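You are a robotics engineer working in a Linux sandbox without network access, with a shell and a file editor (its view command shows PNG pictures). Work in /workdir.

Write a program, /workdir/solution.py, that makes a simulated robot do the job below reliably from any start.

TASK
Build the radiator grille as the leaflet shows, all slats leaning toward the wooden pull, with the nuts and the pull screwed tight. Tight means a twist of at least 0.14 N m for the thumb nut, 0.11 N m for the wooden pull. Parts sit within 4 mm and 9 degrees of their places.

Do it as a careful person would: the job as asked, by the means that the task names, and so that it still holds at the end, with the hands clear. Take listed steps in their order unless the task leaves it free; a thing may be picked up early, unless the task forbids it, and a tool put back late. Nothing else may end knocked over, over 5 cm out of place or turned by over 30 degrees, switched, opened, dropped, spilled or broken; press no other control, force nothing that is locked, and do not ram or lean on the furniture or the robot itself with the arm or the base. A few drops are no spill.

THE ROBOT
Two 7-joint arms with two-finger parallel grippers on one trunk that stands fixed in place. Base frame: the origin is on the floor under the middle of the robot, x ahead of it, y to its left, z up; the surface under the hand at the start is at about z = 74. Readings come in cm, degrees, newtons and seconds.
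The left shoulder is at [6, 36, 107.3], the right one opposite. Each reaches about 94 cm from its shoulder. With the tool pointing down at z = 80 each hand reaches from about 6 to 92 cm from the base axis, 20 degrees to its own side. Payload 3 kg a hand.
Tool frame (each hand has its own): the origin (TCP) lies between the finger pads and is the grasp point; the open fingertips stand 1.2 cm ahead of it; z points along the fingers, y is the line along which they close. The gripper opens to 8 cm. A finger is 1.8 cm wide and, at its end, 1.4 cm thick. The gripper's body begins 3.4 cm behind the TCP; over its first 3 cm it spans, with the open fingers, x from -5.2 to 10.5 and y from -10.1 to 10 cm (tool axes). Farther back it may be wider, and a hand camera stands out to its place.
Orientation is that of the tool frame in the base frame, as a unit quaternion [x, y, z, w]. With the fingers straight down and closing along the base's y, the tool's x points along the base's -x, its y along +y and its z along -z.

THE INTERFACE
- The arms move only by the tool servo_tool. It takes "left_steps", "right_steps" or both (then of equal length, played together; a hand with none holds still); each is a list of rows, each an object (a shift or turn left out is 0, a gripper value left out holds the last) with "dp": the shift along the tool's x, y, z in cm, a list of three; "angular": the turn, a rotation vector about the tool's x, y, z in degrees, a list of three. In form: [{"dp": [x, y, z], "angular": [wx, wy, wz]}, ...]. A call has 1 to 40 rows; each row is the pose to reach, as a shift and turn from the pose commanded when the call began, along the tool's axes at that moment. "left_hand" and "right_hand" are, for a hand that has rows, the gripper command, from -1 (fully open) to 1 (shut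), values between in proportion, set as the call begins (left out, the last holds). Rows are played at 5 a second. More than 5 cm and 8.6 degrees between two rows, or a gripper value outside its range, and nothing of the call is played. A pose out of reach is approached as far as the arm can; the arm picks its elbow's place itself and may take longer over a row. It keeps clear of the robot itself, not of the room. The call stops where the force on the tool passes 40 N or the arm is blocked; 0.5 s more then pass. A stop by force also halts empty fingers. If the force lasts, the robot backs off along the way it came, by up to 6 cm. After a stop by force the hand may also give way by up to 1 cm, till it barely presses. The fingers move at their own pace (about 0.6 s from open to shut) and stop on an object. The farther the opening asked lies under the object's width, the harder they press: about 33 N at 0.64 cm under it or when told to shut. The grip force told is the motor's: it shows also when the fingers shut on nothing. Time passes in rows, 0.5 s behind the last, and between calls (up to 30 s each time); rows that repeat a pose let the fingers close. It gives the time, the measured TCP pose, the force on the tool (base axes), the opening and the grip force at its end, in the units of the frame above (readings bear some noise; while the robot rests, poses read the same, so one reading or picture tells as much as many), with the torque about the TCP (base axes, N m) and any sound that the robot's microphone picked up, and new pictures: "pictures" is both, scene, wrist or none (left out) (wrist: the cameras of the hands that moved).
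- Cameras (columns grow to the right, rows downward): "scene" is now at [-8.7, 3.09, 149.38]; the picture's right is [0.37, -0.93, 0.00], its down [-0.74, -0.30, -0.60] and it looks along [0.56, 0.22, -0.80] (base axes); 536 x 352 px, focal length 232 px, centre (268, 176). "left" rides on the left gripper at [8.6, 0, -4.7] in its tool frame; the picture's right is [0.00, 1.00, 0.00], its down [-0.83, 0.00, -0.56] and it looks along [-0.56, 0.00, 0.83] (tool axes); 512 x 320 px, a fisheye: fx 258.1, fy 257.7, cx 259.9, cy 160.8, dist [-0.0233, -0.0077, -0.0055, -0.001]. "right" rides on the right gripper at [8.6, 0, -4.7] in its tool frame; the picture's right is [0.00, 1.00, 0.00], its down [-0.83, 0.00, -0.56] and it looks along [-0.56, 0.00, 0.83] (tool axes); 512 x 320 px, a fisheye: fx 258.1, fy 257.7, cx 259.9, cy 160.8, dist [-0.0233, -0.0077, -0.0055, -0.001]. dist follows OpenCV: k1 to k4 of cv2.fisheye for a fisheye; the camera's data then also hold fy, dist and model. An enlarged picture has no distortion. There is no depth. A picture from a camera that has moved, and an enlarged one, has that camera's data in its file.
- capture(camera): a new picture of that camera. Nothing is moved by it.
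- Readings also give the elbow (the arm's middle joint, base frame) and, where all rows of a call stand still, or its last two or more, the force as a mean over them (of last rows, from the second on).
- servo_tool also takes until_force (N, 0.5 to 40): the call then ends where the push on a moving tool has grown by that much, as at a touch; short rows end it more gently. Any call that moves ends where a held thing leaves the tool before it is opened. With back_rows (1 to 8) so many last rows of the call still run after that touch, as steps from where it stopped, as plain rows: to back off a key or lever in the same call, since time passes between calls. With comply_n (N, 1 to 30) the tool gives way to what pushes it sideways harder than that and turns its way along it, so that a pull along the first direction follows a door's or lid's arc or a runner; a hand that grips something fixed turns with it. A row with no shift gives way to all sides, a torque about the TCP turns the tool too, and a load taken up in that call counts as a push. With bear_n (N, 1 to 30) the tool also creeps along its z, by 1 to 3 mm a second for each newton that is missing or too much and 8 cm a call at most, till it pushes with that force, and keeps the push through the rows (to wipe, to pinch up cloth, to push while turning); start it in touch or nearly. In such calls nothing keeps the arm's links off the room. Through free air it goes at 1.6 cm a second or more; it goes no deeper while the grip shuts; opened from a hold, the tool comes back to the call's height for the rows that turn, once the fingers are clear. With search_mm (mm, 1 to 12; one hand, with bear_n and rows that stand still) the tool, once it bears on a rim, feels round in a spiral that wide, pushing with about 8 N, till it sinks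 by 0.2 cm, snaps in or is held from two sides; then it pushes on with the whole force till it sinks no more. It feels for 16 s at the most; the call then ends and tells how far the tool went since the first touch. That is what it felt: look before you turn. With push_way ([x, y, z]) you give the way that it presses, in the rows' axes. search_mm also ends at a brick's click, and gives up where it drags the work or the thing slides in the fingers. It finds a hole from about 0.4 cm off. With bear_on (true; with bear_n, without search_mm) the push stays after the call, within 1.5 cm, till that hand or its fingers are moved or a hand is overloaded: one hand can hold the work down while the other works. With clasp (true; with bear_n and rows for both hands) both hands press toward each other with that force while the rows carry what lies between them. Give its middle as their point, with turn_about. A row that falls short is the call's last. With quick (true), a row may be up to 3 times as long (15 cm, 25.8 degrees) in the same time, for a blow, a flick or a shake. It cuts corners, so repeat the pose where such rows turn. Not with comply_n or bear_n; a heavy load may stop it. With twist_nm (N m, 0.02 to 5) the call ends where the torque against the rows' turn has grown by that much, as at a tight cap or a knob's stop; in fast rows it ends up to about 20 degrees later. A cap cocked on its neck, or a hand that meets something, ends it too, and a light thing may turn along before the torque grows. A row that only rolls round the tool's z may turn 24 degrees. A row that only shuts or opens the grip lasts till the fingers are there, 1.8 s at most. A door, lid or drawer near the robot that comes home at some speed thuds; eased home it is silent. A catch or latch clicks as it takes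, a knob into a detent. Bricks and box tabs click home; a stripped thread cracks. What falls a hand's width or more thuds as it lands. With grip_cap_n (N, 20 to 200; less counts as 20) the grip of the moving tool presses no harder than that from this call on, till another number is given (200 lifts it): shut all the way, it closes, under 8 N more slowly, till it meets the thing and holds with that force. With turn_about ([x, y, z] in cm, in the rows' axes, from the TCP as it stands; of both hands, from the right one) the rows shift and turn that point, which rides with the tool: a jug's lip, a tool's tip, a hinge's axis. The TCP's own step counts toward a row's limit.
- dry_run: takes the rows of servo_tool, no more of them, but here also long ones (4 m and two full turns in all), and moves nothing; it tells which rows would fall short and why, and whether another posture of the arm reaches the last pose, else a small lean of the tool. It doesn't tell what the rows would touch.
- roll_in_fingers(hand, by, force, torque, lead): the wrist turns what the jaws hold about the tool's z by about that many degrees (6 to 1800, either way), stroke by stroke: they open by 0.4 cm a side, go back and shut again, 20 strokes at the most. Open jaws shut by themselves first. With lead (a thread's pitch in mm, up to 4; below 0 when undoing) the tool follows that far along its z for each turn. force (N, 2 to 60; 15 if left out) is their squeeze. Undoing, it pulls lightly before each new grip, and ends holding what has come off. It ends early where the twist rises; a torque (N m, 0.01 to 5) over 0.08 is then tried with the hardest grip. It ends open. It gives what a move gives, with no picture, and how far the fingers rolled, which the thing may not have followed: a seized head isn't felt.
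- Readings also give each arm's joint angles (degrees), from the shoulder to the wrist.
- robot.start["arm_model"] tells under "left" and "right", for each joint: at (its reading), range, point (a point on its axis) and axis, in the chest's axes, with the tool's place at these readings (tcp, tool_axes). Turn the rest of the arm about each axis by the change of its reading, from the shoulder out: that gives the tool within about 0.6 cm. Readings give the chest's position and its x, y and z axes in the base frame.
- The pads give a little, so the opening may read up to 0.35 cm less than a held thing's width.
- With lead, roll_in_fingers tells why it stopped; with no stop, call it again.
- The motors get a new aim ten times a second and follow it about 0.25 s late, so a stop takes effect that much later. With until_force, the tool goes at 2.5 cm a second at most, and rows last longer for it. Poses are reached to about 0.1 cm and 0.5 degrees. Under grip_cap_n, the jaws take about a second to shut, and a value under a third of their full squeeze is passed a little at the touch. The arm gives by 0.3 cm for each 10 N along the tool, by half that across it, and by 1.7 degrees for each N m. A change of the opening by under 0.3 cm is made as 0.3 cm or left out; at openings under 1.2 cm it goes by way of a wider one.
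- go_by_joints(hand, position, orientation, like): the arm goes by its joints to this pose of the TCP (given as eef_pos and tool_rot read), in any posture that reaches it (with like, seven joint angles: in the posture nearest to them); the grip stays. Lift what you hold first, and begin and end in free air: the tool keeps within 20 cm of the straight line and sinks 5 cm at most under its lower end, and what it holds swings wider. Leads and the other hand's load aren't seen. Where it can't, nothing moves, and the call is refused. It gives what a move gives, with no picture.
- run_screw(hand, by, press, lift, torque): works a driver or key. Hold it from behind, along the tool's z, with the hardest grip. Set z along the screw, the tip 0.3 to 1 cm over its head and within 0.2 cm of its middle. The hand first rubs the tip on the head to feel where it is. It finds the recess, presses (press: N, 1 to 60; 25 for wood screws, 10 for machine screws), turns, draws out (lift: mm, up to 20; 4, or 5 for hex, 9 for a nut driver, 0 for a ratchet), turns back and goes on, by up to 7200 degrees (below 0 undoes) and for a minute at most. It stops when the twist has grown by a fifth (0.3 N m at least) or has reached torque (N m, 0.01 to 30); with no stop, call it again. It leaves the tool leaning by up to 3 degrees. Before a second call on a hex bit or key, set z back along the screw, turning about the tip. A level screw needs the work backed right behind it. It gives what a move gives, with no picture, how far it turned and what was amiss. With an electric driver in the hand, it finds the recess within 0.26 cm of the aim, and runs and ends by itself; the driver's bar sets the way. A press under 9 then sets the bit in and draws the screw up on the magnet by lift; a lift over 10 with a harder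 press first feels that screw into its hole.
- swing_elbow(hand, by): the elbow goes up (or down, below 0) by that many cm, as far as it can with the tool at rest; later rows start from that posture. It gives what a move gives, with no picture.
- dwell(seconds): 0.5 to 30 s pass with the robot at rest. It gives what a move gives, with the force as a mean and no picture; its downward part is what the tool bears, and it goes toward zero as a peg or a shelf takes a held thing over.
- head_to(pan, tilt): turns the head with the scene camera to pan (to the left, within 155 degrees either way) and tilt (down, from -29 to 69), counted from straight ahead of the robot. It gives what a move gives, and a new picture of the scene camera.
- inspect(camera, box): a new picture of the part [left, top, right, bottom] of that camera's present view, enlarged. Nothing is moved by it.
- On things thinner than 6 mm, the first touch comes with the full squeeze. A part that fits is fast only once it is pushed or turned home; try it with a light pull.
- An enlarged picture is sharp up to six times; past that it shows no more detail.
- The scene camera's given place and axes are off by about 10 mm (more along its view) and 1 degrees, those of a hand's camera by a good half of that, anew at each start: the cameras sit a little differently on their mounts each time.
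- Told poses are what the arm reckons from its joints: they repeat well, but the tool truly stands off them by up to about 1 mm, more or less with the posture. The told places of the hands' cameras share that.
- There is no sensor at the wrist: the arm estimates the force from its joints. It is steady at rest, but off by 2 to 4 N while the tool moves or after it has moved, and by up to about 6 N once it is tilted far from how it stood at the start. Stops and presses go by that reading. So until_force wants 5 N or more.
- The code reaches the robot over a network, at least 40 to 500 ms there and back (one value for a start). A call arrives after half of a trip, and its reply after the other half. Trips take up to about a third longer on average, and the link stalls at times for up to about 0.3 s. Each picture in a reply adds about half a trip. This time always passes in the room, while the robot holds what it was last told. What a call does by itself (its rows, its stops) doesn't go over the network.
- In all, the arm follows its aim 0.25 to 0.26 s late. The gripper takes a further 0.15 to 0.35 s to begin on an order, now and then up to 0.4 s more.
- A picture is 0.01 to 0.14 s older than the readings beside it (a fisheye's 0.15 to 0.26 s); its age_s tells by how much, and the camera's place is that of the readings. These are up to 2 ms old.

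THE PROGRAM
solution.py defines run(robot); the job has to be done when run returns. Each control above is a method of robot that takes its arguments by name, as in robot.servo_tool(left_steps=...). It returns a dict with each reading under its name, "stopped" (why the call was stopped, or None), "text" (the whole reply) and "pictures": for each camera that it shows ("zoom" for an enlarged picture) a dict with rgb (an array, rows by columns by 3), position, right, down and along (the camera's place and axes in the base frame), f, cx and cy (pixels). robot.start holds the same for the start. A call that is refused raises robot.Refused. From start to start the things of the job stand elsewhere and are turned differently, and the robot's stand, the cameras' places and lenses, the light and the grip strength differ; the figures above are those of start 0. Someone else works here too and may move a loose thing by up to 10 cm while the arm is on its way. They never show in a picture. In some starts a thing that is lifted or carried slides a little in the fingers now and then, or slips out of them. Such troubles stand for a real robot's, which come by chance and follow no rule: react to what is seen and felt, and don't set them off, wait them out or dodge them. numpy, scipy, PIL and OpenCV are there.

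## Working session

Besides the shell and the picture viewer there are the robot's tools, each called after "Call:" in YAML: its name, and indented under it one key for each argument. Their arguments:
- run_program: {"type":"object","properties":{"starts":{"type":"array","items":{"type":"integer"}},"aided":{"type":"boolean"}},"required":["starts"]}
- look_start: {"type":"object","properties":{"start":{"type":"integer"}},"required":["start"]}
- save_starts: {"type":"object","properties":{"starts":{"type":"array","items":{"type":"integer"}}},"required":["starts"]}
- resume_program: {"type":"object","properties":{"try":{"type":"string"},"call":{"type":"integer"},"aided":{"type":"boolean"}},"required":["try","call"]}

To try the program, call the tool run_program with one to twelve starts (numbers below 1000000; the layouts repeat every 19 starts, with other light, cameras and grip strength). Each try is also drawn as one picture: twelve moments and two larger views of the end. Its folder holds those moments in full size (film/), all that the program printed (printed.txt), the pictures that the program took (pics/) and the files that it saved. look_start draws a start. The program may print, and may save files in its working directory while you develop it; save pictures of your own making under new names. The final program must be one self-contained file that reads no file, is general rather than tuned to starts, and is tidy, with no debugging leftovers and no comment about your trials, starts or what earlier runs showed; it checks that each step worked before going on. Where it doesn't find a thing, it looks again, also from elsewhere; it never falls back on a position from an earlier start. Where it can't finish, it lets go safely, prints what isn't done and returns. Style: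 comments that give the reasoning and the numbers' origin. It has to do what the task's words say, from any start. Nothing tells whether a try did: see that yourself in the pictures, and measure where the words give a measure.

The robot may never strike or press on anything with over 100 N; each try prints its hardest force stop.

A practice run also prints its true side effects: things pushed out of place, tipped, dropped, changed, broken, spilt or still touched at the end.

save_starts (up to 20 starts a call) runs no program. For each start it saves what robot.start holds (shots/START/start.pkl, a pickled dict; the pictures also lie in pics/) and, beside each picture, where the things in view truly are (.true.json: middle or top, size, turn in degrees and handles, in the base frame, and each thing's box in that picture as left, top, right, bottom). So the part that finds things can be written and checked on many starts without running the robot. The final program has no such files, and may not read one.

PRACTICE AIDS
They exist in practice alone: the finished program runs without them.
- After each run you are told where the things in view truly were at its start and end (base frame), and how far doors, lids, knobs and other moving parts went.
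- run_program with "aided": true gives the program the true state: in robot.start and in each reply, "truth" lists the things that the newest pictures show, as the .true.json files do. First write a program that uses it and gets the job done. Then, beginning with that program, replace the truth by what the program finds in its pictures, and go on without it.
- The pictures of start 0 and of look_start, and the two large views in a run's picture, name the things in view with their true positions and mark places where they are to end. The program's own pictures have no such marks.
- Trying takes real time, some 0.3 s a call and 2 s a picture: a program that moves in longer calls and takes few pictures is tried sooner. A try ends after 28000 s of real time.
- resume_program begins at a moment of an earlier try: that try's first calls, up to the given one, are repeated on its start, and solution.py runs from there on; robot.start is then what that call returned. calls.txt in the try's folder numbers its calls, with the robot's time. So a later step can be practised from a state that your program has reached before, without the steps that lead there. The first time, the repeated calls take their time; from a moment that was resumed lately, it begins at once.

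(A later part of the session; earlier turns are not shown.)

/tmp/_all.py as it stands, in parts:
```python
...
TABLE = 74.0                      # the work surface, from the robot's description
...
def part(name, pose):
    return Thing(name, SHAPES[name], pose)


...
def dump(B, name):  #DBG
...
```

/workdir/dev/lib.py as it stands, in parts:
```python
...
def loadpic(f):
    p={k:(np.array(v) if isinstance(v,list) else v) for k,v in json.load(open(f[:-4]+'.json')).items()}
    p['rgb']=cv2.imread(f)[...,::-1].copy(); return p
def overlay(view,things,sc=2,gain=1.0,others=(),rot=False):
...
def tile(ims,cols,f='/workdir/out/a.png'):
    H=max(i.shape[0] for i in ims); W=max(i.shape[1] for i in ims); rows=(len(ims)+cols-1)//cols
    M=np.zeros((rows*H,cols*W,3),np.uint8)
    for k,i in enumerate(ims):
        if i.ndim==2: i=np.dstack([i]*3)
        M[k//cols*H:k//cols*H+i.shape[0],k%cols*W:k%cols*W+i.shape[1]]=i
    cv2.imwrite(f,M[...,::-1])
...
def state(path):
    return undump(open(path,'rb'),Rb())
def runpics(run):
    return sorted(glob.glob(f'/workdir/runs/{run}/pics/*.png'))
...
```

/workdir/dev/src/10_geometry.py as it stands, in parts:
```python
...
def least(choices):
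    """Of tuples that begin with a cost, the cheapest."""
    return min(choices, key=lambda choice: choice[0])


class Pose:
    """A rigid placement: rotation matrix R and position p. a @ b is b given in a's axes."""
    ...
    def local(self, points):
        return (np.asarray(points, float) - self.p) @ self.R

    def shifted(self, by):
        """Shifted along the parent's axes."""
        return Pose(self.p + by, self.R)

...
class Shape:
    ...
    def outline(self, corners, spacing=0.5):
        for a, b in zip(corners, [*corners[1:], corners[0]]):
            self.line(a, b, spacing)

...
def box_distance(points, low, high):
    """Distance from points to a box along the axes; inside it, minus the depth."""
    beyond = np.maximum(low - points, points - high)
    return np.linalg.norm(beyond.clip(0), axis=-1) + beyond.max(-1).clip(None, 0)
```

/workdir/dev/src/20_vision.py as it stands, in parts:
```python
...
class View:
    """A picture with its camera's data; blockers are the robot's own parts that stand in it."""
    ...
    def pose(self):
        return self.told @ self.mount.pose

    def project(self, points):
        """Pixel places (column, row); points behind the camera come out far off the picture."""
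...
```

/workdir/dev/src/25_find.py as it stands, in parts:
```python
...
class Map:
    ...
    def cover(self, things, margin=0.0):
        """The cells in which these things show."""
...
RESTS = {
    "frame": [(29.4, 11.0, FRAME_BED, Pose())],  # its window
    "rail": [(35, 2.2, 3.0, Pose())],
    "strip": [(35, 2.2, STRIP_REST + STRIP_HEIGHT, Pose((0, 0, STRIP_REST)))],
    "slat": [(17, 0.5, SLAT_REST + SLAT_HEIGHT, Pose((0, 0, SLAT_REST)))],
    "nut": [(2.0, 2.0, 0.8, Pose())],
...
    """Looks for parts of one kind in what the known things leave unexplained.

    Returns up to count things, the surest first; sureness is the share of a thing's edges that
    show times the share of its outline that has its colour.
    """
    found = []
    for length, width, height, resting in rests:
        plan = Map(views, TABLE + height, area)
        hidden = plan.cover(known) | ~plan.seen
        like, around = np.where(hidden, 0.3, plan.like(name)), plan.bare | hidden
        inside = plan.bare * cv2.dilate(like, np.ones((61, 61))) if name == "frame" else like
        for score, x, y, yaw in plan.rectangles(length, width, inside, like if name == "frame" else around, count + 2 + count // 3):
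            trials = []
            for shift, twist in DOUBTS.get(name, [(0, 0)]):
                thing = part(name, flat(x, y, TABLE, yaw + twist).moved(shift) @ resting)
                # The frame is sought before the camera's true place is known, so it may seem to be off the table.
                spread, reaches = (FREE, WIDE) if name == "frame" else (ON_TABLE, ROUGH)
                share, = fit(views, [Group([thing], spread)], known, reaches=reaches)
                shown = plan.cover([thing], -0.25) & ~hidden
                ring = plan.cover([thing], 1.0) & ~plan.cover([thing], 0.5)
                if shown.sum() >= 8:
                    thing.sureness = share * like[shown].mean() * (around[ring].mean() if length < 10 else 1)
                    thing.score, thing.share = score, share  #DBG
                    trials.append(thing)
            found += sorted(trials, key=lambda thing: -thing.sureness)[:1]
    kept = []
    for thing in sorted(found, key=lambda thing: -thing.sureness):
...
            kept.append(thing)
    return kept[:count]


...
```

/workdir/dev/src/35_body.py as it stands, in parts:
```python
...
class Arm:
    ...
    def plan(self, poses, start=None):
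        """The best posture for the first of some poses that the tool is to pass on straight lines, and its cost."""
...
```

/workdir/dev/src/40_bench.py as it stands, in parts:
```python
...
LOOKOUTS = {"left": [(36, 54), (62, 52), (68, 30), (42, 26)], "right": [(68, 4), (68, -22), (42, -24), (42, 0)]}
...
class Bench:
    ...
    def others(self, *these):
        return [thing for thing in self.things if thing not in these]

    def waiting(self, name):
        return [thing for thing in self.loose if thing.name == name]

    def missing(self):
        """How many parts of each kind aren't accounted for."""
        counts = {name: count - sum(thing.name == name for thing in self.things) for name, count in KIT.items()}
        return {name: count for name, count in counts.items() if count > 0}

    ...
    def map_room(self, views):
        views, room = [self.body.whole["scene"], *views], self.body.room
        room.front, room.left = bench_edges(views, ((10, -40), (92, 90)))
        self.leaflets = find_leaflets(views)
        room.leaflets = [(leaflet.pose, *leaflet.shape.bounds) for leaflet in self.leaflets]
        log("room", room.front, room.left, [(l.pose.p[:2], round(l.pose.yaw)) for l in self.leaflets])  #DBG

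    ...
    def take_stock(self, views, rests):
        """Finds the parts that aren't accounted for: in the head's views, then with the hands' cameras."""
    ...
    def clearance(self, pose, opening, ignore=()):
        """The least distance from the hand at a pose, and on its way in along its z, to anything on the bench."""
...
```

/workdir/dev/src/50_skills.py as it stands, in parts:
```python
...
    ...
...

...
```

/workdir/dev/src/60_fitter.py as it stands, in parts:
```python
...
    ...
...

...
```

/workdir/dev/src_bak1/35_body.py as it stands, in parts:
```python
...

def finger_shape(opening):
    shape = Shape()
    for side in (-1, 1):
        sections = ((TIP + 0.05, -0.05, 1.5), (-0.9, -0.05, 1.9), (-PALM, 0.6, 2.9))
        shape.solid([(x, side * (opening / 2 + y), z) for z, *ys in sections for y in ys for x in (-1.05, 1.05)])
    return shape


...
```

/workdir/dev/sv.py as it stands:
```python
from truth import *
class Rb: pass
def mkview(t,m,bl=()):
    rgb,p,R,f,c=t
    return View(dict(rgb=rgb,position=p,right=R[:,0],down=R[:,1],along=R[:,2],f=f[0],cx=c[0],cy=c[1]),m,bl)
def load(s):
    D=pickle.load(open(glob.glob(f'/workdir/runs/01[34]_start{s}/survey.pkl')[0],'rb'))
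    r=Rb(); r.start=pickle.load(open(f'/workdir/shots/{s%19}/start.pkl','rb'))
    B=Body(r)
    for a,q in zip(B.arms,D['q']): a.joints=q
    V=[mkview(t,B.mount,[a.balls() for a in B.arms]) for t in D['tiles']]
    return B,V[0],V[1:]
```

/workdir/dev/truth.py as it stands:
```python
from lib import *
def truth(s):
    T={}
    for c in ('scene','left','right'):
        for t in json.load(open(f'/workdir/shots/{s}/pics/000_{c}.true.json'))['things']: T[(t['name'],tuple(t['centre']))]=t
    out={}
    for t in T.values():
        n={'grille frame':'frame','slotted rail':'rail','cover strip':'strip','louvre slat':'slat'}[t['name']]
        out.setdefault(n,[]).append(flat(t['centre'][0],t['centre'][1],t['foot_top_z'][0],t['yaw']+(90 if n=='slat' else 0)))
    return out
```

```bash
        self.find_missing(views, AREA, rests)
        for arm in self.body.arms:
            for x, y in LOOKOUTS[arm.side]:
                if self.missing():
                    target = np.array([x, y, TABLE])
                    arm.travel(arm.viewpoint(target, 28, heading(target - arm.chain.points[0]), 20))
                    self.find_missing([arm.look()], around(target, 26), rests)
            arm.park()
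        for name, holder in ("strip", "stand"), ("slat", "rack"):
            poses = [thing.pose for thing in self.waiting(name)]
            if len(poses) > 1 and all(known.name != holder for known in self.holders):
                x, y, _ = np.mean([pose.p for pose in poses], 0)
                self.holders.append(part(holder, flat(x, y, TABLE, poses[0].yaw)))
        plan = Map(views, TABLE, AREA)
        strange = plan.seen & ~plan.bare & ~plan.cover(self.things, 1.5)
        strange = cv2.morphologyEx(strange.astype(np.uint8), cv2.MORPH_OPEN, np.ones((7, 7))) > 0
        points = plan.points[::3, ::3][strange[::3, ::3]]
        self.clutter = points[points[:, 0] > self.body.room.front + 1] + CLUTTER_TOP * Z

    def find_missing(self, views, area, rests):
        """Each kind found explains away a part of the picture, so the large parts come first."""
        for name, count in self.missing().items():
            found = sightings(name, rests[name], views, area, self.things, count)
            self.loose += found
            log(name, [(t.pose.p[:2].round(1).tolist(), round(t.pose.yaw), round(float(t.sureness), 2)) for t in found])  #DBG

    def clearance(self, pose, opening, ignore=()):
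        """The least distance from the hand at a pose, and on its way in along its z, to anything on the bench."""
        points = [self.clutter, *(thing.pose.at(thing.shape.points) for thing in self.others(*ignore))]
        points = pose.local(np.vstack(points))
        points = points[np.abs(points[:, :2]).max(1) < 14]
        boxes = hand_boxes(opening)
        gaps = [box_distance(points, low, high).min(initial=3) for low, high in boxes]
        outline = pose.at([corner for low, high in boxes for corner in product(*zip(low, high))])
        # The bench's height is known better than anything on it, so the hand may come nearer to it.
        return min(*gaps, 3 * (outline[:, 2].min() - TABLE), self.body.room.gaps(outline, 0).min())

    def free_spots(self, thing, R):
        """Poses for a thing, lying as R has it, on bare bench with room for the fingers; the middle comes first."""
        corners = np.vstack(thing.shape.corners) @ R.T
        rest = Pose(-np.r_[corners.mean(0)[:2], corners[:, 2].min()], R)
        places = sorted(product(range(30, 72, 3), range(-30, 46, 3)), key=lambda at: np.hypot(at[0] - 48, at[1]))
        clutter = self.clutter[:, :2]
        for place, yaw in product(places, range(0, 360, 45)):
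            pose = flat(*place, TABLE, yaw) @ rest
            spine = pose.at(thing.shape.spine)
            if spine[:, 0].min() > self.body.room.front + 3 and all(
                    box_distance(other.pose.local(spine), *other.shape.bounds).min() > 3.3 for other in self.others(thing)
            ) and np.linalg.norm(spine[:, None, :2] - clutter, axis=2).min(initial=9) > 3.3:
                yield pose
E
cat > src/50_skills.py <<'E'


# ----------------------------------------------------------------------------------------------
# Where the parts go, and how they can be held
# ----------------------------------------------------------------------------------------------

def slat_seat(k):
    middle = Pose((slot_middle(k, 1.74), 0, FRAME_BED + 1.74), turn(Y, LEAN))  # its lower corner on the slot's floor
    return middle.turned(Z, 90).moved(z=-SLAT_HEIGHT / 2)


# The places in the frame, in the leaflet's order. The slats go in from the end far from the pull.
SEATS = {"rail": [flat(0, side * STUD_Y, FRAME_BED) for side in (-1, 1)],
         "slat": [slat_seat(k) for k in range(SLOTS)],
         "strip": [flat(0, side * STUD_Y, FRAME_BED + RAIL_HEIGHT) for side in (-1, 1)],
         "nut": [flat(end * STUD_X, side * STUD_Y, FRAME_BED + RAIL_HEIGHT + STRIP_HEIGHT)
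                 for end in (-1, 1) for side in (-1, 1)],
         "pull": [flat(PULL_STUD_X, 0, FRAME_BED)]}
# Turns about its z that leave a part as it was.
SYMMETRY = {name: [flat(0, 0, 0, yaw) for yaw in range(0, 360, step)]
            for name, step in {"rail": 360, "strip": 180, "slat": 180, "nut": 30, "pull": 30}.items()}


class Grip:
    """A tool pose in a part's axes, and the part's width there. With then, the other hand takes over by that grip."""

    def __init__(self, pose, width, then=None):
        self.pose, self.width, self.then = pose, width, then
        self.opening = width + 0.8


def from_above(x, height, yaw=0.0):
    return flat(x, 0, height, yaw) @ Pose(R=DOWN)


# The grips by which parts are fitted. The fingertips stay clear of what is under or beside the part in its
# seat; a rail is held by a tooth, and a slat so that its near end shows in the hand's camera.
GRIPS = {"rail": [Grip(from_above(-0.9, RAIL_HEIGHT, yaw), 2.2) for yaw in (0, 180)],
         "slat": [Grip(from_above(-1, SLAT_HEIGHT), 0.6)],
         "strip": [Grip(from_above(0, TIP + 0.15), 2.2)],
         "nut": [Grip(from_above(0, TIP + 0.15), 2.2)],
         "pull": [Grip(from_above(0, 4.5), 2.8)]}


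def on_lying_pull(along, yaw, tilt=0):
    """A tool pose over the lying pull, this far from its foot, in the pull's axes."""
    height = 0.2 + TIP * np.cos(np.radians(tilt)) + 0.9 * abs(np.sin(np.radians(tilt)))
    return LYING_PULL.inverse() @ from_above(along - PULL_HEIGHT / 2, height, yaw).turned(Y, tilt)


# A part that lies the wrong way up is taken by one hand and handed to the other. The cameras point
# away from each other, which leaves about 1.5 cm between the hands.
TURNING_GRIPS = {"pull": [Grip(on_lying_pull(0.85, 0), 2.2, Grip(from_above(0, 4.5, 180), 2.8))]}
# Where something is in the way of that, the part is first moved to a free spot by any grip that gets at it.
SHIFTING_GRIPS = {"pull": [Grip(on_lying_pull(along, yaw + back, tilt), width)
                           for along, yaw, width in ((0.85, 0, 2.2), (PULL_HEIGHT / 2, 90, PULL_HEIGHT))
                           for back in (0, 180) for tilt in (0, -15, 15, 25, 35)]}


# ----------------------------------------------------------------------------------------------
# Getting a part into the right hand
# ----------------------------------------------------------------------------------------------

TOUCH = 7.0   # N; the force reading is off by up to 4 N while the tool moves
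# How a part may shift in the fingers: along the pads and about the line between them.
IN_HAND = np.array([0.5, 0.05, 0.3, 0.005, 0.05, 0.01])


class Handler:
    def __init__(self, robot):
        self.body = Body(robot)
        self.bench = Bench(self.body)

    def effort(self, arm, thing, pose, grip):
        """How awkward it is to take a thing, or let it go, at a pose; infinite where it can't be done."""
        tool = pose @ grip.pose
        if tool.R[2, 2] > -0.75:  # a hand that leans farther than this is down among the other things
            return np.inf
        room = self.bench.clearance(tool, grip.opening, [thing])
        return arm.plan([above(tool), tool])[1] + 10 * max(0, 0.5 - room) + 20 * (room < 0) if room > -0.3 else np.inf

    def easiest(self, arm, thing, pose, grip):
        """Of the poses that are as good as this one for the thing, the (effort, pose) that suits the arm best."""
        return least((self.effort(arm, thing, pose @ same, grip), pose @ same) for same in SYMMETRY[thing.name])

    def choose(self, things, seats):
        """Shares the things out among the seats, and returns the easiest pair as (thing, way).

        The way is (effort, arm, grip, the thing's pose, its place); its effort is infinite where no hand reaches both.
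        """
        frame, ways = self.bench.frame.pose, [[(np.inf,)] * len(seats) for _ in things]
        for arm, grip in product(self.body.arms, GRIPS[things[0].name]):
            takes = [self.easiest(arm, thing, thing.pose, grip) for thing in things]
            puts = [self.easiest(arm, things[0], frame @ seat, grip) for seat in seats]
            for (i, (take, pose)), (k, (put, place)) in product(enumerate(takes), enumerate(puts)):
                ways[i][k] = least([ways[i][k], (take + put, arm, grip, pose, place)])
        pairs = zip(*linear_sum_assignment([[min(way[0], 200) for way in row] for row in ways]))
        return min(((things[i], ways[i][k]) for i, k in pairs), key=lambda pair: pair[1][0])

    def fetch(self, name, seats):
        """Gets a part into a hand that can fit it in one of the seats. Returns that arm and the seat."""
        frame = self.bench.frame
        for leg in range(4):
            things = self.bench.waiting(name)
            if not things:
                raise Trouble(f"no {name} is to be seen")
            # One that has fallen on the frame is in the way of the rest.
            things = [thing for thing in things if overlap(thing, frame)] or things
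            thing, (effort, *way) = self.choose(things, seats)
            if effort < np.inf:
                arm, grip, thing.pose, place = way
                log("choose", arm.side, name, thing.pose.p, round((thing.pose @ grip.pose).yaw), "place", place.p, round((place @ grip.pose).yaw), "cost", effort)  #DBG
                seat = frame.pose.inverse() @ place
                self.take(arm, thing, grip)
                return arm, seat
            arm = self.take_somehow(thing)
            if arm.grip.then:
                arm = self.hand_over(arm)
                effort, place = least(self.easiest(arm, thing, frame.pose @ seat, arm.grip) for seat in seats)
                if effort < np.inf:
                    return arm, frame.pose.inverse() @ place
            self.set_down(arm)
        raise Trouble(f"no hand reaches both the {name} and its place")

    def take_somehow(self, thing):
        """Takes a part that has to be turned over, or brought within the other arm's reach. Returns the arm."""
        choices = []
        for arm, (grips, detour) in product(self.body.arms, ((GRIPS, 0), (TURNING_GRIPS, 0), (SHIFTING_GRIPS, 10))):
            for grip in grips.get(thing.name, ()):
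                effort, pose = self.easiest(arm, thing, thing.pose, grip)
                choices.append((effort + detour, arm, grip, pose))
        effort, arm, grip, pose = least(choices)
        if effort == np.inf:
            raise Trouble(f"no hand can get at the {thing.name}")
        thing.pose = pose
        log("somehow", arm.side, thing.name, thing.pose.p, "tool z", (pose @ grip.pose).R[:, 2], "width", grip.width, "then", grip.then is not None, "cost", effort)  #DBG
        self.take(arm, thing, grip)
        return arm

    def take(self, arm, thing, grip):
        arm.other.park()
        arm.travel(above(thing.pose @ grip.pose).moved(x=2), thing.pose @ grip.pose)
        arm.set_opening(grip.opening)
        self.sight(thing, arm.look(corners_of([thing], 2)), ON_TABLE)
        arm.slide((thing.pose @ grip.pose).moved(z=-2.5))
        self.sight(thing, arm.look(), ON_TABLE / 30)  # a last look, with the fingertips just over it
        if arm.feel(thing.pose @ grip.pose, TOUCH) > 0.3:
            raise Trouble(f"the fingers met something on the way down to the {thing.name}")
        thing.lay = thing.pose.R
        self.grasp(arm, thing, grip)
        arm.rise()
        self.check_load(arm)

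    def sight(self, thing, view, spread):
        before = thing.pose  #DBG
        share, = fit([view], [Group([thing], spread)], self.bench.others(thing), reaches=ROUGH)
        log("  sight", share, thing.pose.p, thing.pose.yaw, "moved", np.array(before.apart(thing.pose)))  #DBG
        if share < MATCH:
            self.bench.loose.remove(thing)
            raise Trouble(f"the {thing.name} isn't where it was seen")

    def grasp(self, arm, thing, grip):
        arm.set_opening(0)
        if not self.holds(arm, grip):
            raise Trouble(f"the fingers shut to {arm.opening} cm, which isn't the {thing.name}'s width")
        arm.load, arm.grip, arm.hold = thing, grip, arm.pose.inverse() @ thing.pose

    @staticmethod
    def holds(arm, grip):
        return abs(arm.opening - grip.width + 0.15) < 0.3  # the pads give, so the opening reads a little less

    def check_load(self, arm):
        if not self.holds(arm, arm.grip):
            raise Trouble(f"the fingers stand at {arm.opening} cm: the {arm.load.name} isn't held as it was")

    def look_at_load(self, arm, grille=False):
        """Sees how the part sits in the fingers; with the grille in the same picture, the camera's errors cancel."""
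        view, thing = arm.look(), arm.load
        self.check_load(arm)
        before, held = self.bench.frame.pose, arm.hold  #DBG
        groups = [Group([thing], IN_HAND, arm.pose), *([self.bench.grille()] if grille else [])]
        shares = fit([view], groups, self.bench.things, reaches=ROUGH)
        arm.hold = arm.pose.inverse() @ thing.pose
        log("  load", np.array(shares), "frame moved", (self.bench.frame.pose.p - before.p)[:2], self.bench.frame.pose.yaw - before.yaw, "slid", arm.hold.p - held.p, np.degrees(Rotation.from_matrix(arm.hold.R @ held.R.T).as_rotvec()))  #DBG
        if shares[0] < MATCH:
            raise Trouble(f"the {thing.name} has shifted in the fingers")
        if shares[-1] < MATCH:
            raise Trouble("the frame isn't where it was seen")

    def let_go(self, arm):
        arm.load = None
        arm.set_opening(arm.grip.opening)
        arm.slide(arm.aim.moved(z=-3))

    def hand_over(self, giver):
        """The hands meet in a V over the middle of the bench. Returns the arm that has the part afterwards."""
        taker, thing, grip = giver.other, giver.load, giver.grip.then
        tools = giver.grip.pose, grip.pose
        level = Rotation.align_vectors([-Z], [unit(tools[0].R[:, 2] + tools[1].R[:, 2])])[0].as_matrix()
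        choices = [(np.inf,)]
        for x, yaw in product((46, 54), range(0, 360, 20)):
            pose = flat(x, 0, CARRY + 2, yaw) @ Pose(R=level)
            giving, give = giver.plan([pose @ tools[0]])
            taking, take = taker.plan([(pose @ tools[1]).moved(z=-8), pose @ tools[1]])
            if give + take < np.inf:
                forearm = slice(None, -len(Chain.HAND))
                gap = giver.balls(giving).gaps(taker.balls(taking).centres[forearm], Chain.RADII[forearm]).min()
                choices.append((give + take + max(0, 12 - gap), pose))
        effort, *pose = least(choices)
        if effort == np.inf:
            raise Trouble("the hands can't meet")
        log("hand over", pose[0].p, "cost", effort)  #DBG
        giver.travel(pose[0] @ tools[0])
        taker.set_opening(grip.opening)
        taker.travel((thing.pose @ grip.pose).moved(z=-8), thing.pose @ grip.pose)
        self.look_at_load(giver)
        goal = thing.pose @ grip.pose
        taker.slide(goal.moved(z=-3.5))
        if taker.feel(goal, TOUCH) > 0.3:
            raise Trouble(f"the {taker.side} hand met something on its way to the {thing.name}")
        self.grasp(taker, thing, grip)
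        thing.lay = np.eye(3)
        self.let_go(giver)
        giver.slide(giver.aim.moved(z=-6))
        giver.park()
        self.check_load(taker)
        return taker

    def set_down(self, arm):
        """Puts the load on a free spot of the bench, if possible one where either hand can take it."""
        thing, held, choices = arm.load, Grip(arm.hold.inverse(), arm.grip.width), [(np.inf,)]
        onward = GRIPS[thing.name] + TURNING_GRIPS.get(thing.name, [])
        for pose in islice(self.bench.free_spots(thing, thing.lay), 0, 150, 3):
            effort = self.effort(arm, thing, pose, held)
            if effort < np.inf:
                effort += sum(min(20, *(self.easiest(either, thing, pose, grip)[0] for grip in onward))
                              for either in self.body.arms)
                choices.append((effort, pose))
            if effort < 8:
                break
        effort, *pose = least(choices)
        if effort == np.inf:
            raise Trouble(f"there is no free spot for the {thing.name}")
        log("set down", thing.name, pose[0].p, pose[0].yaw, "cost", effort)  #DBG
        goal = pose[0] @ held.pose
        arm.other.park()
        arm.travel(above(goal), goal)
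        arm.slide(goal.moved(z=-3))
        arm.feel(goal, TOUCH, 0.3)
        self.let_go(arm)
        thing.pose = pose[0]
E
cat > src/60_fitter.py <<'E'


# ----------------------------------------------------------------------------------------------
# Building the grille
# ----------------------------------------------------------------------------------------------

TORQUES = {"nut": 0.2, "pull": 0.17}  # N m: what the task asks for, and 0.06 for the error of the reading
ONTO_THREAD = 0.42                    # a nut or the pull slips this far onto its stud before the thread takes
STROKE = 270                          # degrees; leaves the last joint about 30 short of its ends
TRIES = 6                             # mishaps in a row before giving up


class Fitter(Handler):
    def __init__(self, robot):
        super().__init__(robot)
        self.slack = []  # (thing, seat) for what sits on its stud but isn't tight yet

    def free_seats(self, name):
        frame = self.bench.frame
        taken = [frame.pose.local(thing.pose.p)[:2] for thing in self.bench.fitted if thing.name == name]
        return [seat for seat in SEATS[name] if all(np.linalg.norm(seat.p[:2] - spot) > 1 for spot in taken)]

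    def next_step(self):
        if self.slack:
            return self.tighten
        for name in SEATS:
            seats = self.free_seats(name)
            if seats:
                return partial(self.fit_part, name, seats[:1] if name == "slat" else seats)
        return None

    def build(self):
        self.find_the_work()
        mishaps = 0
        while self.next_step():
            try:
                if mishaps:
                    self.recover()
                self.next_step()()
                mishaps = 0
                if sum(t.name in ("slat",) for t in self.bench.fitted) in (0, 11): dump(self, "s%d.pkl" % self.body.calls)  #DBG
            except Trouble as trouble:
                mishaps += 1
                log("TROUBLE", self.body.clock, trouble); dump(self, "t%d.pkl" % self.body.calls); [arm.look() for arm in self.body.arms if arm.aim.p[2] < 110]  #DBG
                if mishaps == TRIES:
                    raise
                print(f"Looking again, as {trouble}.")

    def find_the_work(self):
        for pan, tilt in (14, 50), (0, 45), (30, 50):
            try:
                return self.bench.get_bearings(pan, tilt)
            except Trouble as trouble:
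                print(f"Looking from elsewhere, as {trouble}.")
        raise Trouble("the work can't be made out")

    def free_hands(self):
        """Opens an empty hand and draws it back; sets down what a hand still holds."""
        for arm in sorted(self.body.arms, key=lambda arm: arm.load is not None):
            if arm.load is not None and arm.opening > 0.25:
                self.set_down(arm)
            elif arm.aim.apart(arm.home)[0] > 1:
                if arm.load in self.bench.loose:  # it has slipped out, and has to be found anew
                    self.bench.loose.remove(arm.load)
                arm.load = None
                arm.set_opening(min(arm.opening + 0.8, 8))
                arm.slide(arm.aim.moved(z=-3))
            arm.park()

    def recover(self):
        self.free_hands()
        self.bench.survey()

    def fit_part(self, name, seats):
        arm, seat = self.fetch(name, seats)
        thing, frame = arm.load, self.bench.frame
        arm.travel(above(frame.pose @ seat @ arm.grip.pose), frame.pose @ seat @ arm.grip.pose)
        self.look_at_load(arm, grille=True)
        if name == "slat":
            self.into_slots(arm, seat)
            height = 0.0
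        else:
            height = self.onto_studs(arm, seat)
        self.let_go(arm)
        self.confirm(arm, thing, seat.shifted(height * Z))
        self.bench.loose.remove(thing)
        self.bench.fitted.append(thing)
        if name in TORQUES:
            self.slack.append((thing, seat))

    def into_slots(self, arm, seat):
        """Slides a slat in along its lean, as far as the fingers have room; the last bit it slides by itself."""
        bench, slat = self.bench, arm.load
        for attempt in range(3):
            goal = bench.frame.pose @ seat @ arm.hold.inverse()
            early = next((back for back in np.arange(0.1, 1.0, 0.1)
                          if bench.clearance(goal.moved(z=-back), arm.grip.opening, [slat]) > 0.3), 1.0)
            arm.slide(goal.moved(z=-3.4))
            short = arm.feel(goal.moved(z=-early), TOUCH, 0.3)
            log("  early", early, "short", short)  #DBG
            if short < 0.25:
                return
            arm.slide(goal.moved(z=-6))
            self.look_at_load(arm, grille=True)
        raise Trouble(f"the slat stays {short:.1f} cm short of its place")

    def onto_studs(self, arm, seat):
        """Lowers a part over its stud or studs. Returns how far above its seat it is meant to be then."""
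        name = arm.load.name
        goal = self.bench.frame.pose @ seat @ arm.hold.inverse()
        tip = (PULL_STUD_TOP if name == "pull" else STUD_TOP) - seat.p[2]
        height, pace = (tip - ONTO_THREAD, 0.15) if name in TORQUES else (0.0, 0.3)
        arm.slide(goal.shifted((tip + 0.6) * Z))
        # A hole can catch on a stud's tip, or where its thread ends.
        for attempt in range(6):
            short = arm.feel(goal.shifted((height + 0.05) * Z), TOUCH, pace)
            log("  short", short, arm.pose.p[2] - goal.p[2], arm.force)  #DBG
            if short < 0.15:
                return height
            self.wiggle(arm, 0.2 + 0.04 * attempt)
        raise Trouble(f"the {name} stays {short:.1f} cm above its place")

    @staticmethod
    def wiggle(arm, reach):
        """Feels round in a small spiral with a light push: the arm gives 0.15 cm for 5 N."""
        start = arm.aim.moved(z=0.15)
        angles = np.arange(1, 21) * np.pi / 4
        radii = np.linspace(0.08, reach, len(angles))
        arm.servo([*(start.moved(r * np.cos(a), r * np.sin(a)).turned(Z, 2 * reach * np.sin(0.6 * a))
                     for r, a in zip(radii, angles)), start])

    def confirm(self, arm, thing, seat):
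        """Looks whether a part that has been let go is in its seat, well within the 4 mm and 9 degrees allowed."""
        bench = self.bench
        arm.slide(above(arm.aim).moved(x=2))
        thing.pose = bench.frame.pose @ seat
        view = arm.look(corners_of([thing], 5) if thing.name in TORQUES else None)
        fit([view], [Group([*bench.grille(thing).things, thing], ON_TABLE)], bench.things, reaches=ROUGH)
        share, = fit([view], [Group([thing], FREE / 10)], bench.others(thing))
        distance, angle = (bench.frame.pose @ seat).apart(thing.pose)
        log("  confirm", share, bench.frame.pose.local(thing.pose.p) - seat.p, angle)  #DBG
        if share < MATCH or distance > 0.3 or angle > 6:
            raise Trouble(f"the {thing.name} doesn't sit in its place")

    def tighten(self):
        """Spins a nut or the pull down in long strokes, and has the robot feel its way through the last turn."""
        (thing, seat), = self.slack
        frame, (grip,) = self.bench.frame, GRIPS[thing.name]
        effort, place, arm = least((*self.easiest(arm, thing, frame.pose @ seat, grip), arm) for arm in self.body.arms)
        near = [arm for arm in self.body.arms if arm.aim.apart(arm.home)[0] > 1]
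        if near:
            arm, = near
            effort, place = self.easiest(arm, thing, frame.pose @ seat, grip)
        goal = (place @ grip.pose).shifted(0.1 * Z)
        arm.grip = grip
        arm.travel(above(goal), goal)
        arm.set_opening(grip.opening)
        arm.slide(goal.moved(z=-3))
        if arm.feel(goal, TOUCH) > 0.3:
            raise Trouble(f"the fingers met something on the way down to the {thing.name}")
        middle, lead = arm.chain.limits[6].mean(), THREAD_MM / 10 / 360
        turns = (frame.pose.local(thing.pose.p)[2] - seat.p[2]) / (THREAD_MM / 10)
        log("  turns", turns)  #DBG
        for stroke in range(int((turns - 1) * 360 / STROKE)):
            arm.roll(middle - STROKE / 2 - arm.joints[6], arm.aim.p[2] - goal.p[2])
            arm.set_opening(0)
            if not self.holds(arm, grip):
                raise Trouble(f"the fingers shut to {arm.opening} cm, which isn't the {thing.name}'s width")
            stopped = arm.roll(STROKE, STROKE * lead, twist_nm=0.25)
            arm.set_opening(grip.opening)
            if stopped:
                break
        for call in range(20):
            arm.roll(middle - 75 - arm.joints[6], arm.aim.p[2] - goal.p[2])
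            reply = self.body.call("roll_in_fingers", hand=arm.side, by=150, force=15, torque=TORQUES[thing.name],
                                   lead=THREAD_MM)
            arm.aim = flat(*goal.p[:2], arm.pose.p[2], arm.pose.yaw + 180) @ Pose(R=DOWN) if False else arm.pose
            self.body.trace("   rolled", arm.pose.p, arm.joints, reply["stopped"])  #DBG
            if "rose to the torque" in reply["text"]:
                break
        else:
            raise Trouble(f"the {thing.name} doesn't get tight")
        self.let_go(arm)
        self.confirm(arm, thing, seat)
        self.slack.clear()

    def undone(self):
        counts = {name: len(self.free_seats(name)) for name in SEATS}
        return [*(f"tightening the {thing.name}" for thing, _ in self.slack),
                *(f"fitting {count} x {name}" for name, count in counts.items() if count)]


def run(robot):
    fitter = Fitter(robot)
    try:
        fitter.build()
    except Trouble as trouble:
        print(f"Giving up, as {trouble}. Not done: {', '.join(fitter.undone())}.")
    else:
        print("The grille is built; the nuts and the pull are tight.")
    with suppress(Trouble):
        fitter.free_hands()
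    print("clock", fitter.body.clock, "calls", fitter.body.calls)  #DBG
E
python3 - <<'E'
def sub(f,a,b,n=1):
    s=open('/workdir/dev/src/'+f).read(); assert s.count(a)>=1,(f,a); assert n==0 or s.count(a)==n,(f,a,s.count(a)); open('/workdir/dev/src/'+f,'w').write(s.replace(a,b))
sub('00_head.py','from functools','from contextlib import suppress\nfrom functools')
sub('25_find.py','def sightings(name, views, area, known, count, rests=None):','def sightings(name, rests, views, area, known, count):')
sub('25_find.py','in rests or RESTS[name]:','in rests:')
sub('25_find.py','''        if not any(overlap(thing, other) for other in kept):''','''        if thing.sureness > SURE and not any(overlap(thing, other) for other in kept):''')
sub('25_find.py','LEAFLET_LEAN = 25.0\n','LEAFLET_LEAN = 25.0\nSURE = 0.45  # true sightings score above this, false ones below\n')
sub('40_bench.py','SURE = 0.45                    # true sightings score above this, false ones below\n','')
sub('35_body.py','''    def call(self, name, **arguments):
''','''    def call(self, name, **arguments):
        self.calls = getattr(self, "calls", 0) + 1  #DBG
''')
sub('35_body.py','''    def picture(self, camera, mount, blockers, points):
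''','''    def picture(self, camera, mount, blockers, points):
        self.calls = getattr(self, "calls", 0) + 1  #DBG
''')
E
python3 build.py; cat /workdir/runs/022_start6/log.txt | cut -c1-420 | head -14
```

```text
room 25.0 61.5 [(array([ 85.25, -56.4 ]), 1), (array([85.77, 10.  ]), -5)]
left share 0.96 mount [-0.08 -0.46  1.13] [0.43 0.25 0.03] frame [62.96 15.12 74.  ] 86.31
stud redness [0.45 0.18]
right share 0.97 mount [0.21 0.26 0.3 ] [ 0.04 -0.53 -0.1 ] frame [62.82 15.02 74.  ] -93.76
stud redness [0.26 0.53]
scene share 0.94 [-0.19  0.56 -0.21] [ 0.36 -0.59  0.08]
room 35.0 63.25 [(array([ 84.77, -54.14]), 0), (array([85.75, 11.29]), -5)]
strip [([59.5, -7.9], 0, 0.97), ([59.4, -13.3], 0, 0.83)]
rail [([48.6, 13.3], -91, 0.93), ([43.6, 19.2], -91, 0.91)]
slat [([79.2, 47.7], 79, 0.85), ([82.2, 47.1], 79, 0.85), ([76.2, 48.3], 78, 0.85), ([52.8, 53.1], 79, 0.84), ([61.6, 51.3], 79, 0.83), ([64.5, 50.7], 79, 0.82), ([55.7, 52.5], 79, 0.81), ([58.7, 51.9], 79, 0.78), ([67.5, 50.1], 79, 0.78), ([45.2, 22.5], 89, 0.78), ([70.4, 49.5], 78, 0.74)]
pull [([59.3, -17.8], -90, 0.78)]
nut [([64.9, -26.3], 1, 0.8), ([67.1, -19.1], -2, 0.79), ([74.2, -26.4], 1, 0.79), ([54.0, -21.3], 3, 0.79)]
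choose right rail [48.6  13.28 74.  ] grip [-0.9  0.   3. ] -91 seat [ 0.  -7.4  1.4] -94 cost 7.24
take share 0.94 [48.61 13.29 74.  ] -90.78 moved [0.01 0.05]
```

```bash
cd /workdir/dev; cat >> lib.py <<'E'
def sceneviews(run,F,k=1):
    """k-th overview of a run"""
    V=[];fs=[f for f in runpics(run) if 'zoom' in f]
    for f in fs:
        P=loadpic(f)
        if P['position'][2]>140: V.append(View(P,F.body.mount,[a.at_home for a in F.body.arms]))
    return V[4*k:4*k+4] if k>=0 else V[-4:]
E
sed -i 's/^def finger_shape/def hand_shape/' src/35_body.py; ./r <<'E'
F=state('/workdir/runs/022_start6/s0.pkl'); B=F.bench
V=sceneviews('022_start6',F)
bad=[t for t in B.waiting('slat') if t.pose.p[1]<30]
ims=[overlay(v,bad,3,others=B.others(*bad)) for v in V[:2]]
out=[]
for v,im in zip(V,ims):
    c=(v.project(bad[0].pose.p)*3).astype(int); c=c.clip(300,1236); out.append(im[c[1]-300:c[1]+300,c[0]-300:c[0]+300])
tile(out,2)
E
```

```text
(no output)
```

View /workdir/out/a.png

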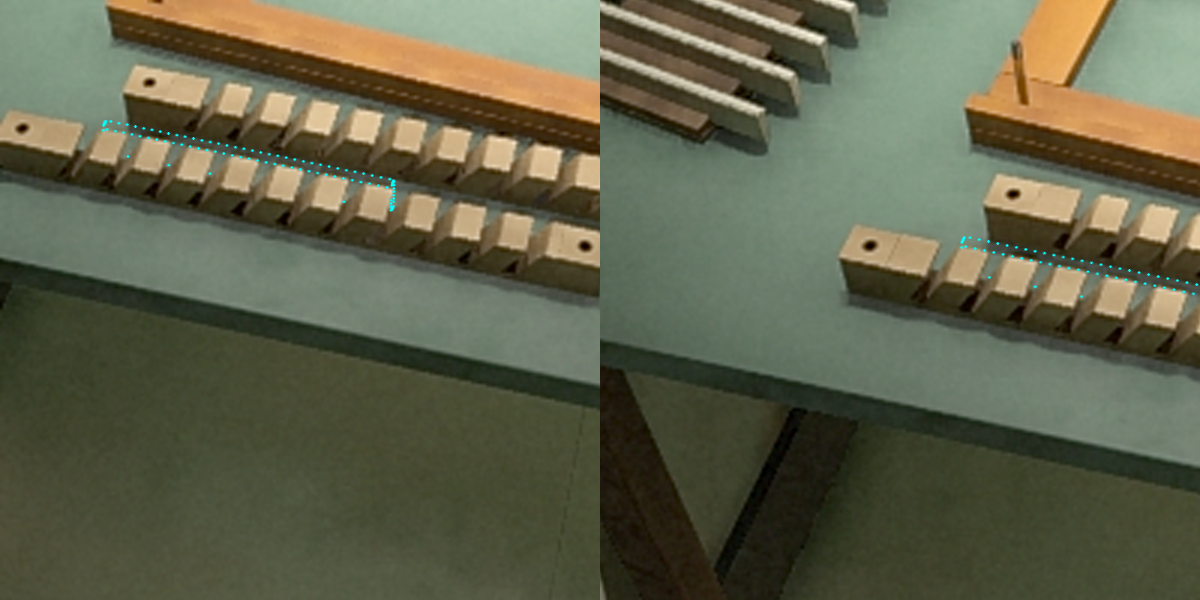

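```bash
cd /workdir/dev; cat > sub.py <<'E'
def sub(f,a,b,n=1):
    p='/workdir/dev/src/'+f; s=open(p).read(); assert s.count(a)>=1,(f,a); assert n==0 or s.count(a)==n,(f,a,s.count(a)); open(p,'w').write(s.replace(a,b))
E
python3 - <<'E'
from sub import sub
sub('25_find.py','''        hidden = plan.cover(known) | ~plan.seen
''','''        hidden = plan.cover(known, 0.25) | ~plan.seen
''')
sub('25_find.py','''                shown = plan.cover([thing], -0.25) & ~hidden
''','''                outline = plan.cover([thing], -0.25)
                shown = outline & ~hidden
''')
sub('25_find.py','''                    thing.score, thing.share = score, share  #DBG
''','''                    thing.sureness *= min(1, 2.5 * shown.sum() / outline.sum())  # a mere sliver proves little
                    thing.score, thing.share = score, share  #DBG
''')
E
cat > feas.py <<'E'
import sys,time; sys.path.insert(0,'/workdir/dev')
from sv import *
import lib
os.chdir('/tmp')
def bench(s):
    Bd,W,V=load(s); T=truth(s%19)
    p,R,Bd.mount.bench_tint=pickle.load(open(f'/workdir/out/sm{s}.pkl','rb')); Bd.mount.pose=Pose(p,R)
    F=Fitter(Bd.robot); F.body=F.bench.body=Bd; B=F.bench
    Bd.whole['scene']=W
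    B.frame=part('frame',T['frame'][0]); B.map_room(V)
    old=dict(LOOKOUTS); LOOKOUTS.update(left=[],right=[])
    for a in Bd.arms: a.aim=a.home
    B.take_stock(V,RESTS); LOOKOUTS.update(old)
    return F,T,V
if __name__=='__main__':
  for s in map(int,sys.argv[1:]):
    t=time.time(); F,T,V=bench(s); B=F.bench
    bad=[(th.name,th.pose.p[:2].round(),round(th.sureness,2)) for th in B.loose if th.name in T and min(np.linalg.norm(th.pose.p-p.p) for p in T[th.name])>0.7]
    line='%d yaw %d miss %s bad %s '%(s,B.frame.pose.yaw,B.missing(),bad)
    dump(F,f'/workdir/out/bench{s}.pkl')
    for name in SEATS:
        line+=' | '+name
        while F.free_seats(name) and B.waiting(name):
            seats=F.free_seats(name)[:1 if name=='slat' else 9]
            th,(e,*way)=F.choose(B.waiting(name),seats)
            if e<np.inf:
                line+=' %s%.0f'%(way[0].side[0],e); place=way[3]
            else:
                ch=[(F.easiest(a,th,th.pose,g)[0],a.side[0],k,i) for a in F.body.arms for k,G in (('G',GRIPS),('T',TURNING_GRIPS),('S',SHIFTING_GRIPS)) for i,g in enumerate(G.get(name,()))]
                line+=' RELAY'+''.join('(%.0f%s%s%d)'%least([c for c in ch if c[2]==k]) for k in sorted({c[2] for c in ch}))
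                place=B.frame.pose@min(seats,key=lambda q:-(B.frame.pose@q).p[1])
                line+='put'+str([round(min(F.easiest(a,th,place,GRIPS[name][0])[0],999)) for a in F.body.arms])
            th.pose=place; B.loose.remove(th); B.fitted.append(th)
    sw=min(B.clearance(B.frame.pose@q@y@GRIPS[n][0].pose.shifted(0.1*Z),GRIPS[n][0].opening,[t for t in B.fitted if t.name in('strip',n)]) for n in('nut',) for q in SEATS[n] for y in SYMMETRY[n])
    print(line,'sweep %.1f'%sw,'%.0fs'%(time.time()-t),flush=True)
E
ls /workdir/out/sm*.pkl | tr '\n' ' ' | sed 's/.workdir.out.//g'; (python3 feas.py 19 20 21 22 23 24 25 26 27 28 > /tmp/f1.txt 2>&1 &  python3 feas.py 29 30 31 32 33 34 35 36 37 > /tmp/f2.txt 2>&1; wait); cat /tmp/f1.txt /tmp/f2.txt
```

```text
sm19.pkl sm20.pkl sm21.pkl sm22.pkl sm23.pkl sm24.pkl sm25.pkl sm26.pkl sm27.pkl sm28.pkl sm29.pkl sm30.pkl sm31.pkl sm32.pkl sm33.pkl sm34.pkl sm35.pkl sm36.pkl sm37.pkl 19 yaw -97 miss {} bad []  | rail r3 l6 | slat l3 l6 l6 l6 l6 l6 l6 l5 l6 l6 l5 | strip r2 l2 | nut l1 l1 l1 RELAY(inflG0)put[1, 999] | pull RELAY(inflG0)(1rS13)(inflT0)put[0, 0] sweep 1.0 13s
20 yaw -95 miss {} bad [('slat', array([ 51., -11.]), np.float64(0.52))]  | rail r3 l3 | slat l2 l5 l5 l6 l6 l6 l6 l5 l6 l6 l3 | strip l2 l6 | nut r1 l1 r4 l30 | pull RELAY(inflG0)(0lS19)(0lT0)put[0, 0] sweep 1.0 12s
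21 yaw -92 miss {} bad [('slat', array([48., -4.]), np.float64(0.59))]  | rail r3 r3 | slat l2 l6 l5 l5 l5 l5 l5 l5 l6 l4 l4 | strip l2 r2 | nut l1 l1 r1 l1 | pull RELAY(inflG0)(0lS14)(0lT0)put[0, 0] sweep 1.0 13s
22 yaw -91 miss {} bad []  | rail r3 r28 | slat l2 l6 l6 l6 l3 l6 l7 l8 l8 l10 l10 | strip l2 l7 | nut l1 l1 r1 RELAY(inflG0)put[1, 999] | pull RELAY(inflG0)(0rS0)(0rT0)put[0, 0] sweep 1.0 12s
23 yaw -89 miss {} bad []  | rail r3 l3 | slat l2 l6 l6 l6 l6 l3 l6 l7 l4 l7 l6 | strip l2 r4 | nut l1 l1 l1 RELAY(inflG0)put[1, 999] | pull RELAY(inflG0)(0rS5)(0rT0)put[0, 0] sweep 1.0 13s
24 yaw 99 miss {} bad []  | rail r4 r4 | slat l3 l6 l6 l6 l6 l6 l4 l9 l6 l8 l7 | strip l2 l7 | nut l1 l1 r1 r1 | pull RELAY(inflG0)(0rS11)(0rT0)put[0, 999] sweep 0.8 13s
25 yaw -94 miss {} bad [('slat', array([ 26., -14.]), np.float64(0.7))]  | rail r3 l3 | slat l0 l5 l5 l5 l5 l3 l5 l7 l5 l5 l5 | strip l2 r2 | nut l1 r1 r1 RELAY(1rG0)put[1, 999] | pull RELAY(inflG0)(0lS14)(0lT0)put[0, 0] sweep 1.0 13s
26 yaw -94 miss {} bad []  | rail r3 r3 | slat l3 l6 l6 l6 l6 l6 l6 l5 l6 l6 l6 | strip l2 r2 | nut l1 l1 l3 l7 | pull RELAY(inflG0)(0lS18)(0lT0)put[0, 0] sweep 1.0 13s
27 yaw -88 miss {'slat': 2} bad []  | rail r3 r4 | slat l2 l5 l3 l6 l4 l6 l8 l12 l11 | strip l2 l3 | nut l1 r1 l1 l2 | pull RELAY(inflG0)(0lS0)(0lT0)put[0, 0] sweep 0.4 12s
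28 yaw -89 miss {} bad []  | rail r3 l10 | slat l2 l6 l6 l6 l3 l6 l6 l5 l4 l6 l4 | strip l2 r7 | nut r1 l1 r1 l1 | pull RELAY(inflG0)(0lS2)(0lT0)put[0, 0] sweep 1.0 12s
29 yaw -81 miss {} bad []  | rail r3 r3 | slat l2 l5 l5 l5 l5 l5 l5 l5 l6 l7 l5 | strip l2 l7 | nut l1 l1 r1 r2 | pull RELAY(inflG0)(0rS7)(1rT0)put[0, 0] sweep 1.0 13s
30 yaw -84 miss {} bad []  | rail r3 r3 | slat l1 l5 l5 l6 l6 l6 l3 l8 l5 l8 l3 | strip l2 l2 | nut l1 l1 r1 l1 | pull RELAY(inflG0)(0rS12)(0rT0)put[0, 0] sweep 1.0 13s
31 yaw -91 miss {} bad []  | rail r3 r3 | slat l3 l6 l6 l6 l5 l6 l3 l7 l6 l7 l7 | strip l2 r7 | nut r1 l1 l1 l2 | pull RELAY(inflG0)(1rS6)(29rT0)put[0, 0] sweep 1.0 13s
32 yaw 89 miss {} bad [('slat', array([ 26., -17.]), np.float64(0.7))]  | rail l4 l5 | slat l1 l5 l6 l6 l4 l6 l6 l7 l4 l6 l3 | strip l2 r2 | nut l1 r1 l1 r1 | pull RELAY(inflG0)(0lS18)(0lT0)put[0, 999] sweep 1.0 12s
33 yaw -92 miss {} bad [('slat', array([ 26., -11.]), np.float64(0.79))]  | rail r3 l3 | slat l0 l5 l5 l3 l5 l5 l5 l7 l5 l5 l4 | strip l2 r5 | nut l1 l1 l1 RELAY(inflG0)put[1, 999] | pull RELAY(inflG0)(0rS19)(0rT0)put[0, 0] sweep 1.0 13s
34 yaw -88 miss {} bad []  | rail r6 l4 | slat l2 l5 l5 l4 l6 l6 l3 l7 l3 l9 l4 | strip l2 r5 | nut l1 r1 l1 l1 | pull RELAY(inflG0)(6lS6)(inflT0)put[0, 0] sweep 1.0 14s
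35 yaw -97 miss {} bad []  | rail r3 r3 | slat l2 l5 l5 l5 l6 l6 l6 l7 l5 l6 l3 | strip l2 r7 | nut l1 l1 r1 l3 | pull RELAY(inflG0)(0rS17)(0rT0)put[0, 0] sweep -0.0 13s
36 yaw -89 miss {} bad []  | rail r3 l3 | slat l2 l5 l5 l5 l3 l5 l5 l5 l6 l6 l3 | strip r2 l2 | nut r1 r1 l1 l1 | pull RELAY(inflG0)(3lS19)(inflT0)put[0, 0] sweep 1.0 13s
37 yaw -89 miss {} bad []  | rail r3 r3 | slat l2 l5 l5 l5 l5 l3 l5 l7 l3 l6 l4 | strip l2 r2 | nut r1 l1 r1 l1 | pull RELAY(inflG0)(0lS15)(0lT0)put[0, 0] sweep 1.0 13s
```

```bash
cd /workdir/dev; ./r <<'E'
os.chdir('/tmp')
for s in (19,22,23,33,20,35,27):
    F=state(f'/workdir/out/bench{s}.pkl'); B=F.bench
    print(s,'frame',B.frame.pose.p[:2].round(1),'leaflets',[(l.pose.p[:2].round(1).tolist(),round(l.pose.yaw)) for l in B.leaflets], 'front',B.body.room.front)
    for t in B.waiting('nut')+B.waiting('pull'):
        g=GRIPS['nut'][0]
        cl=[B.clearance(t.pose@y@g.pose,g.opening,[t]) for y in SYMMETRY['nut']]
        print('   ',t.name,t.pose.p[:2].round(1),'to leaflet %.1f'%min(box_distance(l.pose.local(t.pose.p),*l.shape.bounds) for l in B.leaflets),'to frame %.1f'%box_distance(B.frame.pose.local(t.pose.p),*B.frame.shape.bounds),'best clear %.1f'%max(cl), [round(min(F.easiest(a,t,t.pose,g)[0],999)) for a in F.body.arms]) if t.name=='nut' and max(cl)<0.3 else None
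    print('    studs to leaflet',[round(float(min(box_distance(l.pose.local((B.frame.pose@q).p*(1,1,0)+(0,0,TABLE)),*l.shape.bounds) for l in B.leaflets)),1) for q in SEATS['nut']])
E
```

```text
19 frame [53.7 25.5] leaflets [([74.5, -44.1], 0), ([73.8, 28.0], 2)] front 26.75
    nut [85.3  3.2] to leaflet 10.1 to frame 24.1 best clear 0.0 [999, 999]
    studs to leaflet [24.8, 10.2, 30.1, 15.4]
22 frame [55.3 12.2] leaflets [([74.7, -59.0], 0), ([75.9, 8.4], -3)] front 26.25
    studs to leaflet [28.8, 14.0, 27.6, 12.8]
23 frame [62. 16.] leaflets [([80.4, -53.9], 1), ([79.2, 25.0], 5)] front 31.75
    studs to leaflet [23.9, 9.2, 26.7, 12.4]
33 frame [63.7 19.3] leaflets [([84.5, -49.1], 0), ([84.4, 32.7], -9)] front 35.5
    studs to leaflet [27.4, 12.7, 27.1, 14.3]
20 frame [60.  16.5] leaflets [([79.3, -54.1], 0), ([78.7, 9.0], -3)] front 31.5
    studs to leaflet [26.1, 11.4, 26.9, 12.1]
35 frame [58.5 15.4] leaflets [([74.5, -54.1], 0), ([74.3, 15.7], 2)] front 26.0
    studs to leaflet [20.5, 5.9, 25.7, 11.1]
27 frame [53.8 10. ] leaflets [([69.8, -59.2], 0), ([67.9, 17.6], 3)] front 21.25
    studs to leaflet [21.7, 6.9, 22.1, 7.5]
```

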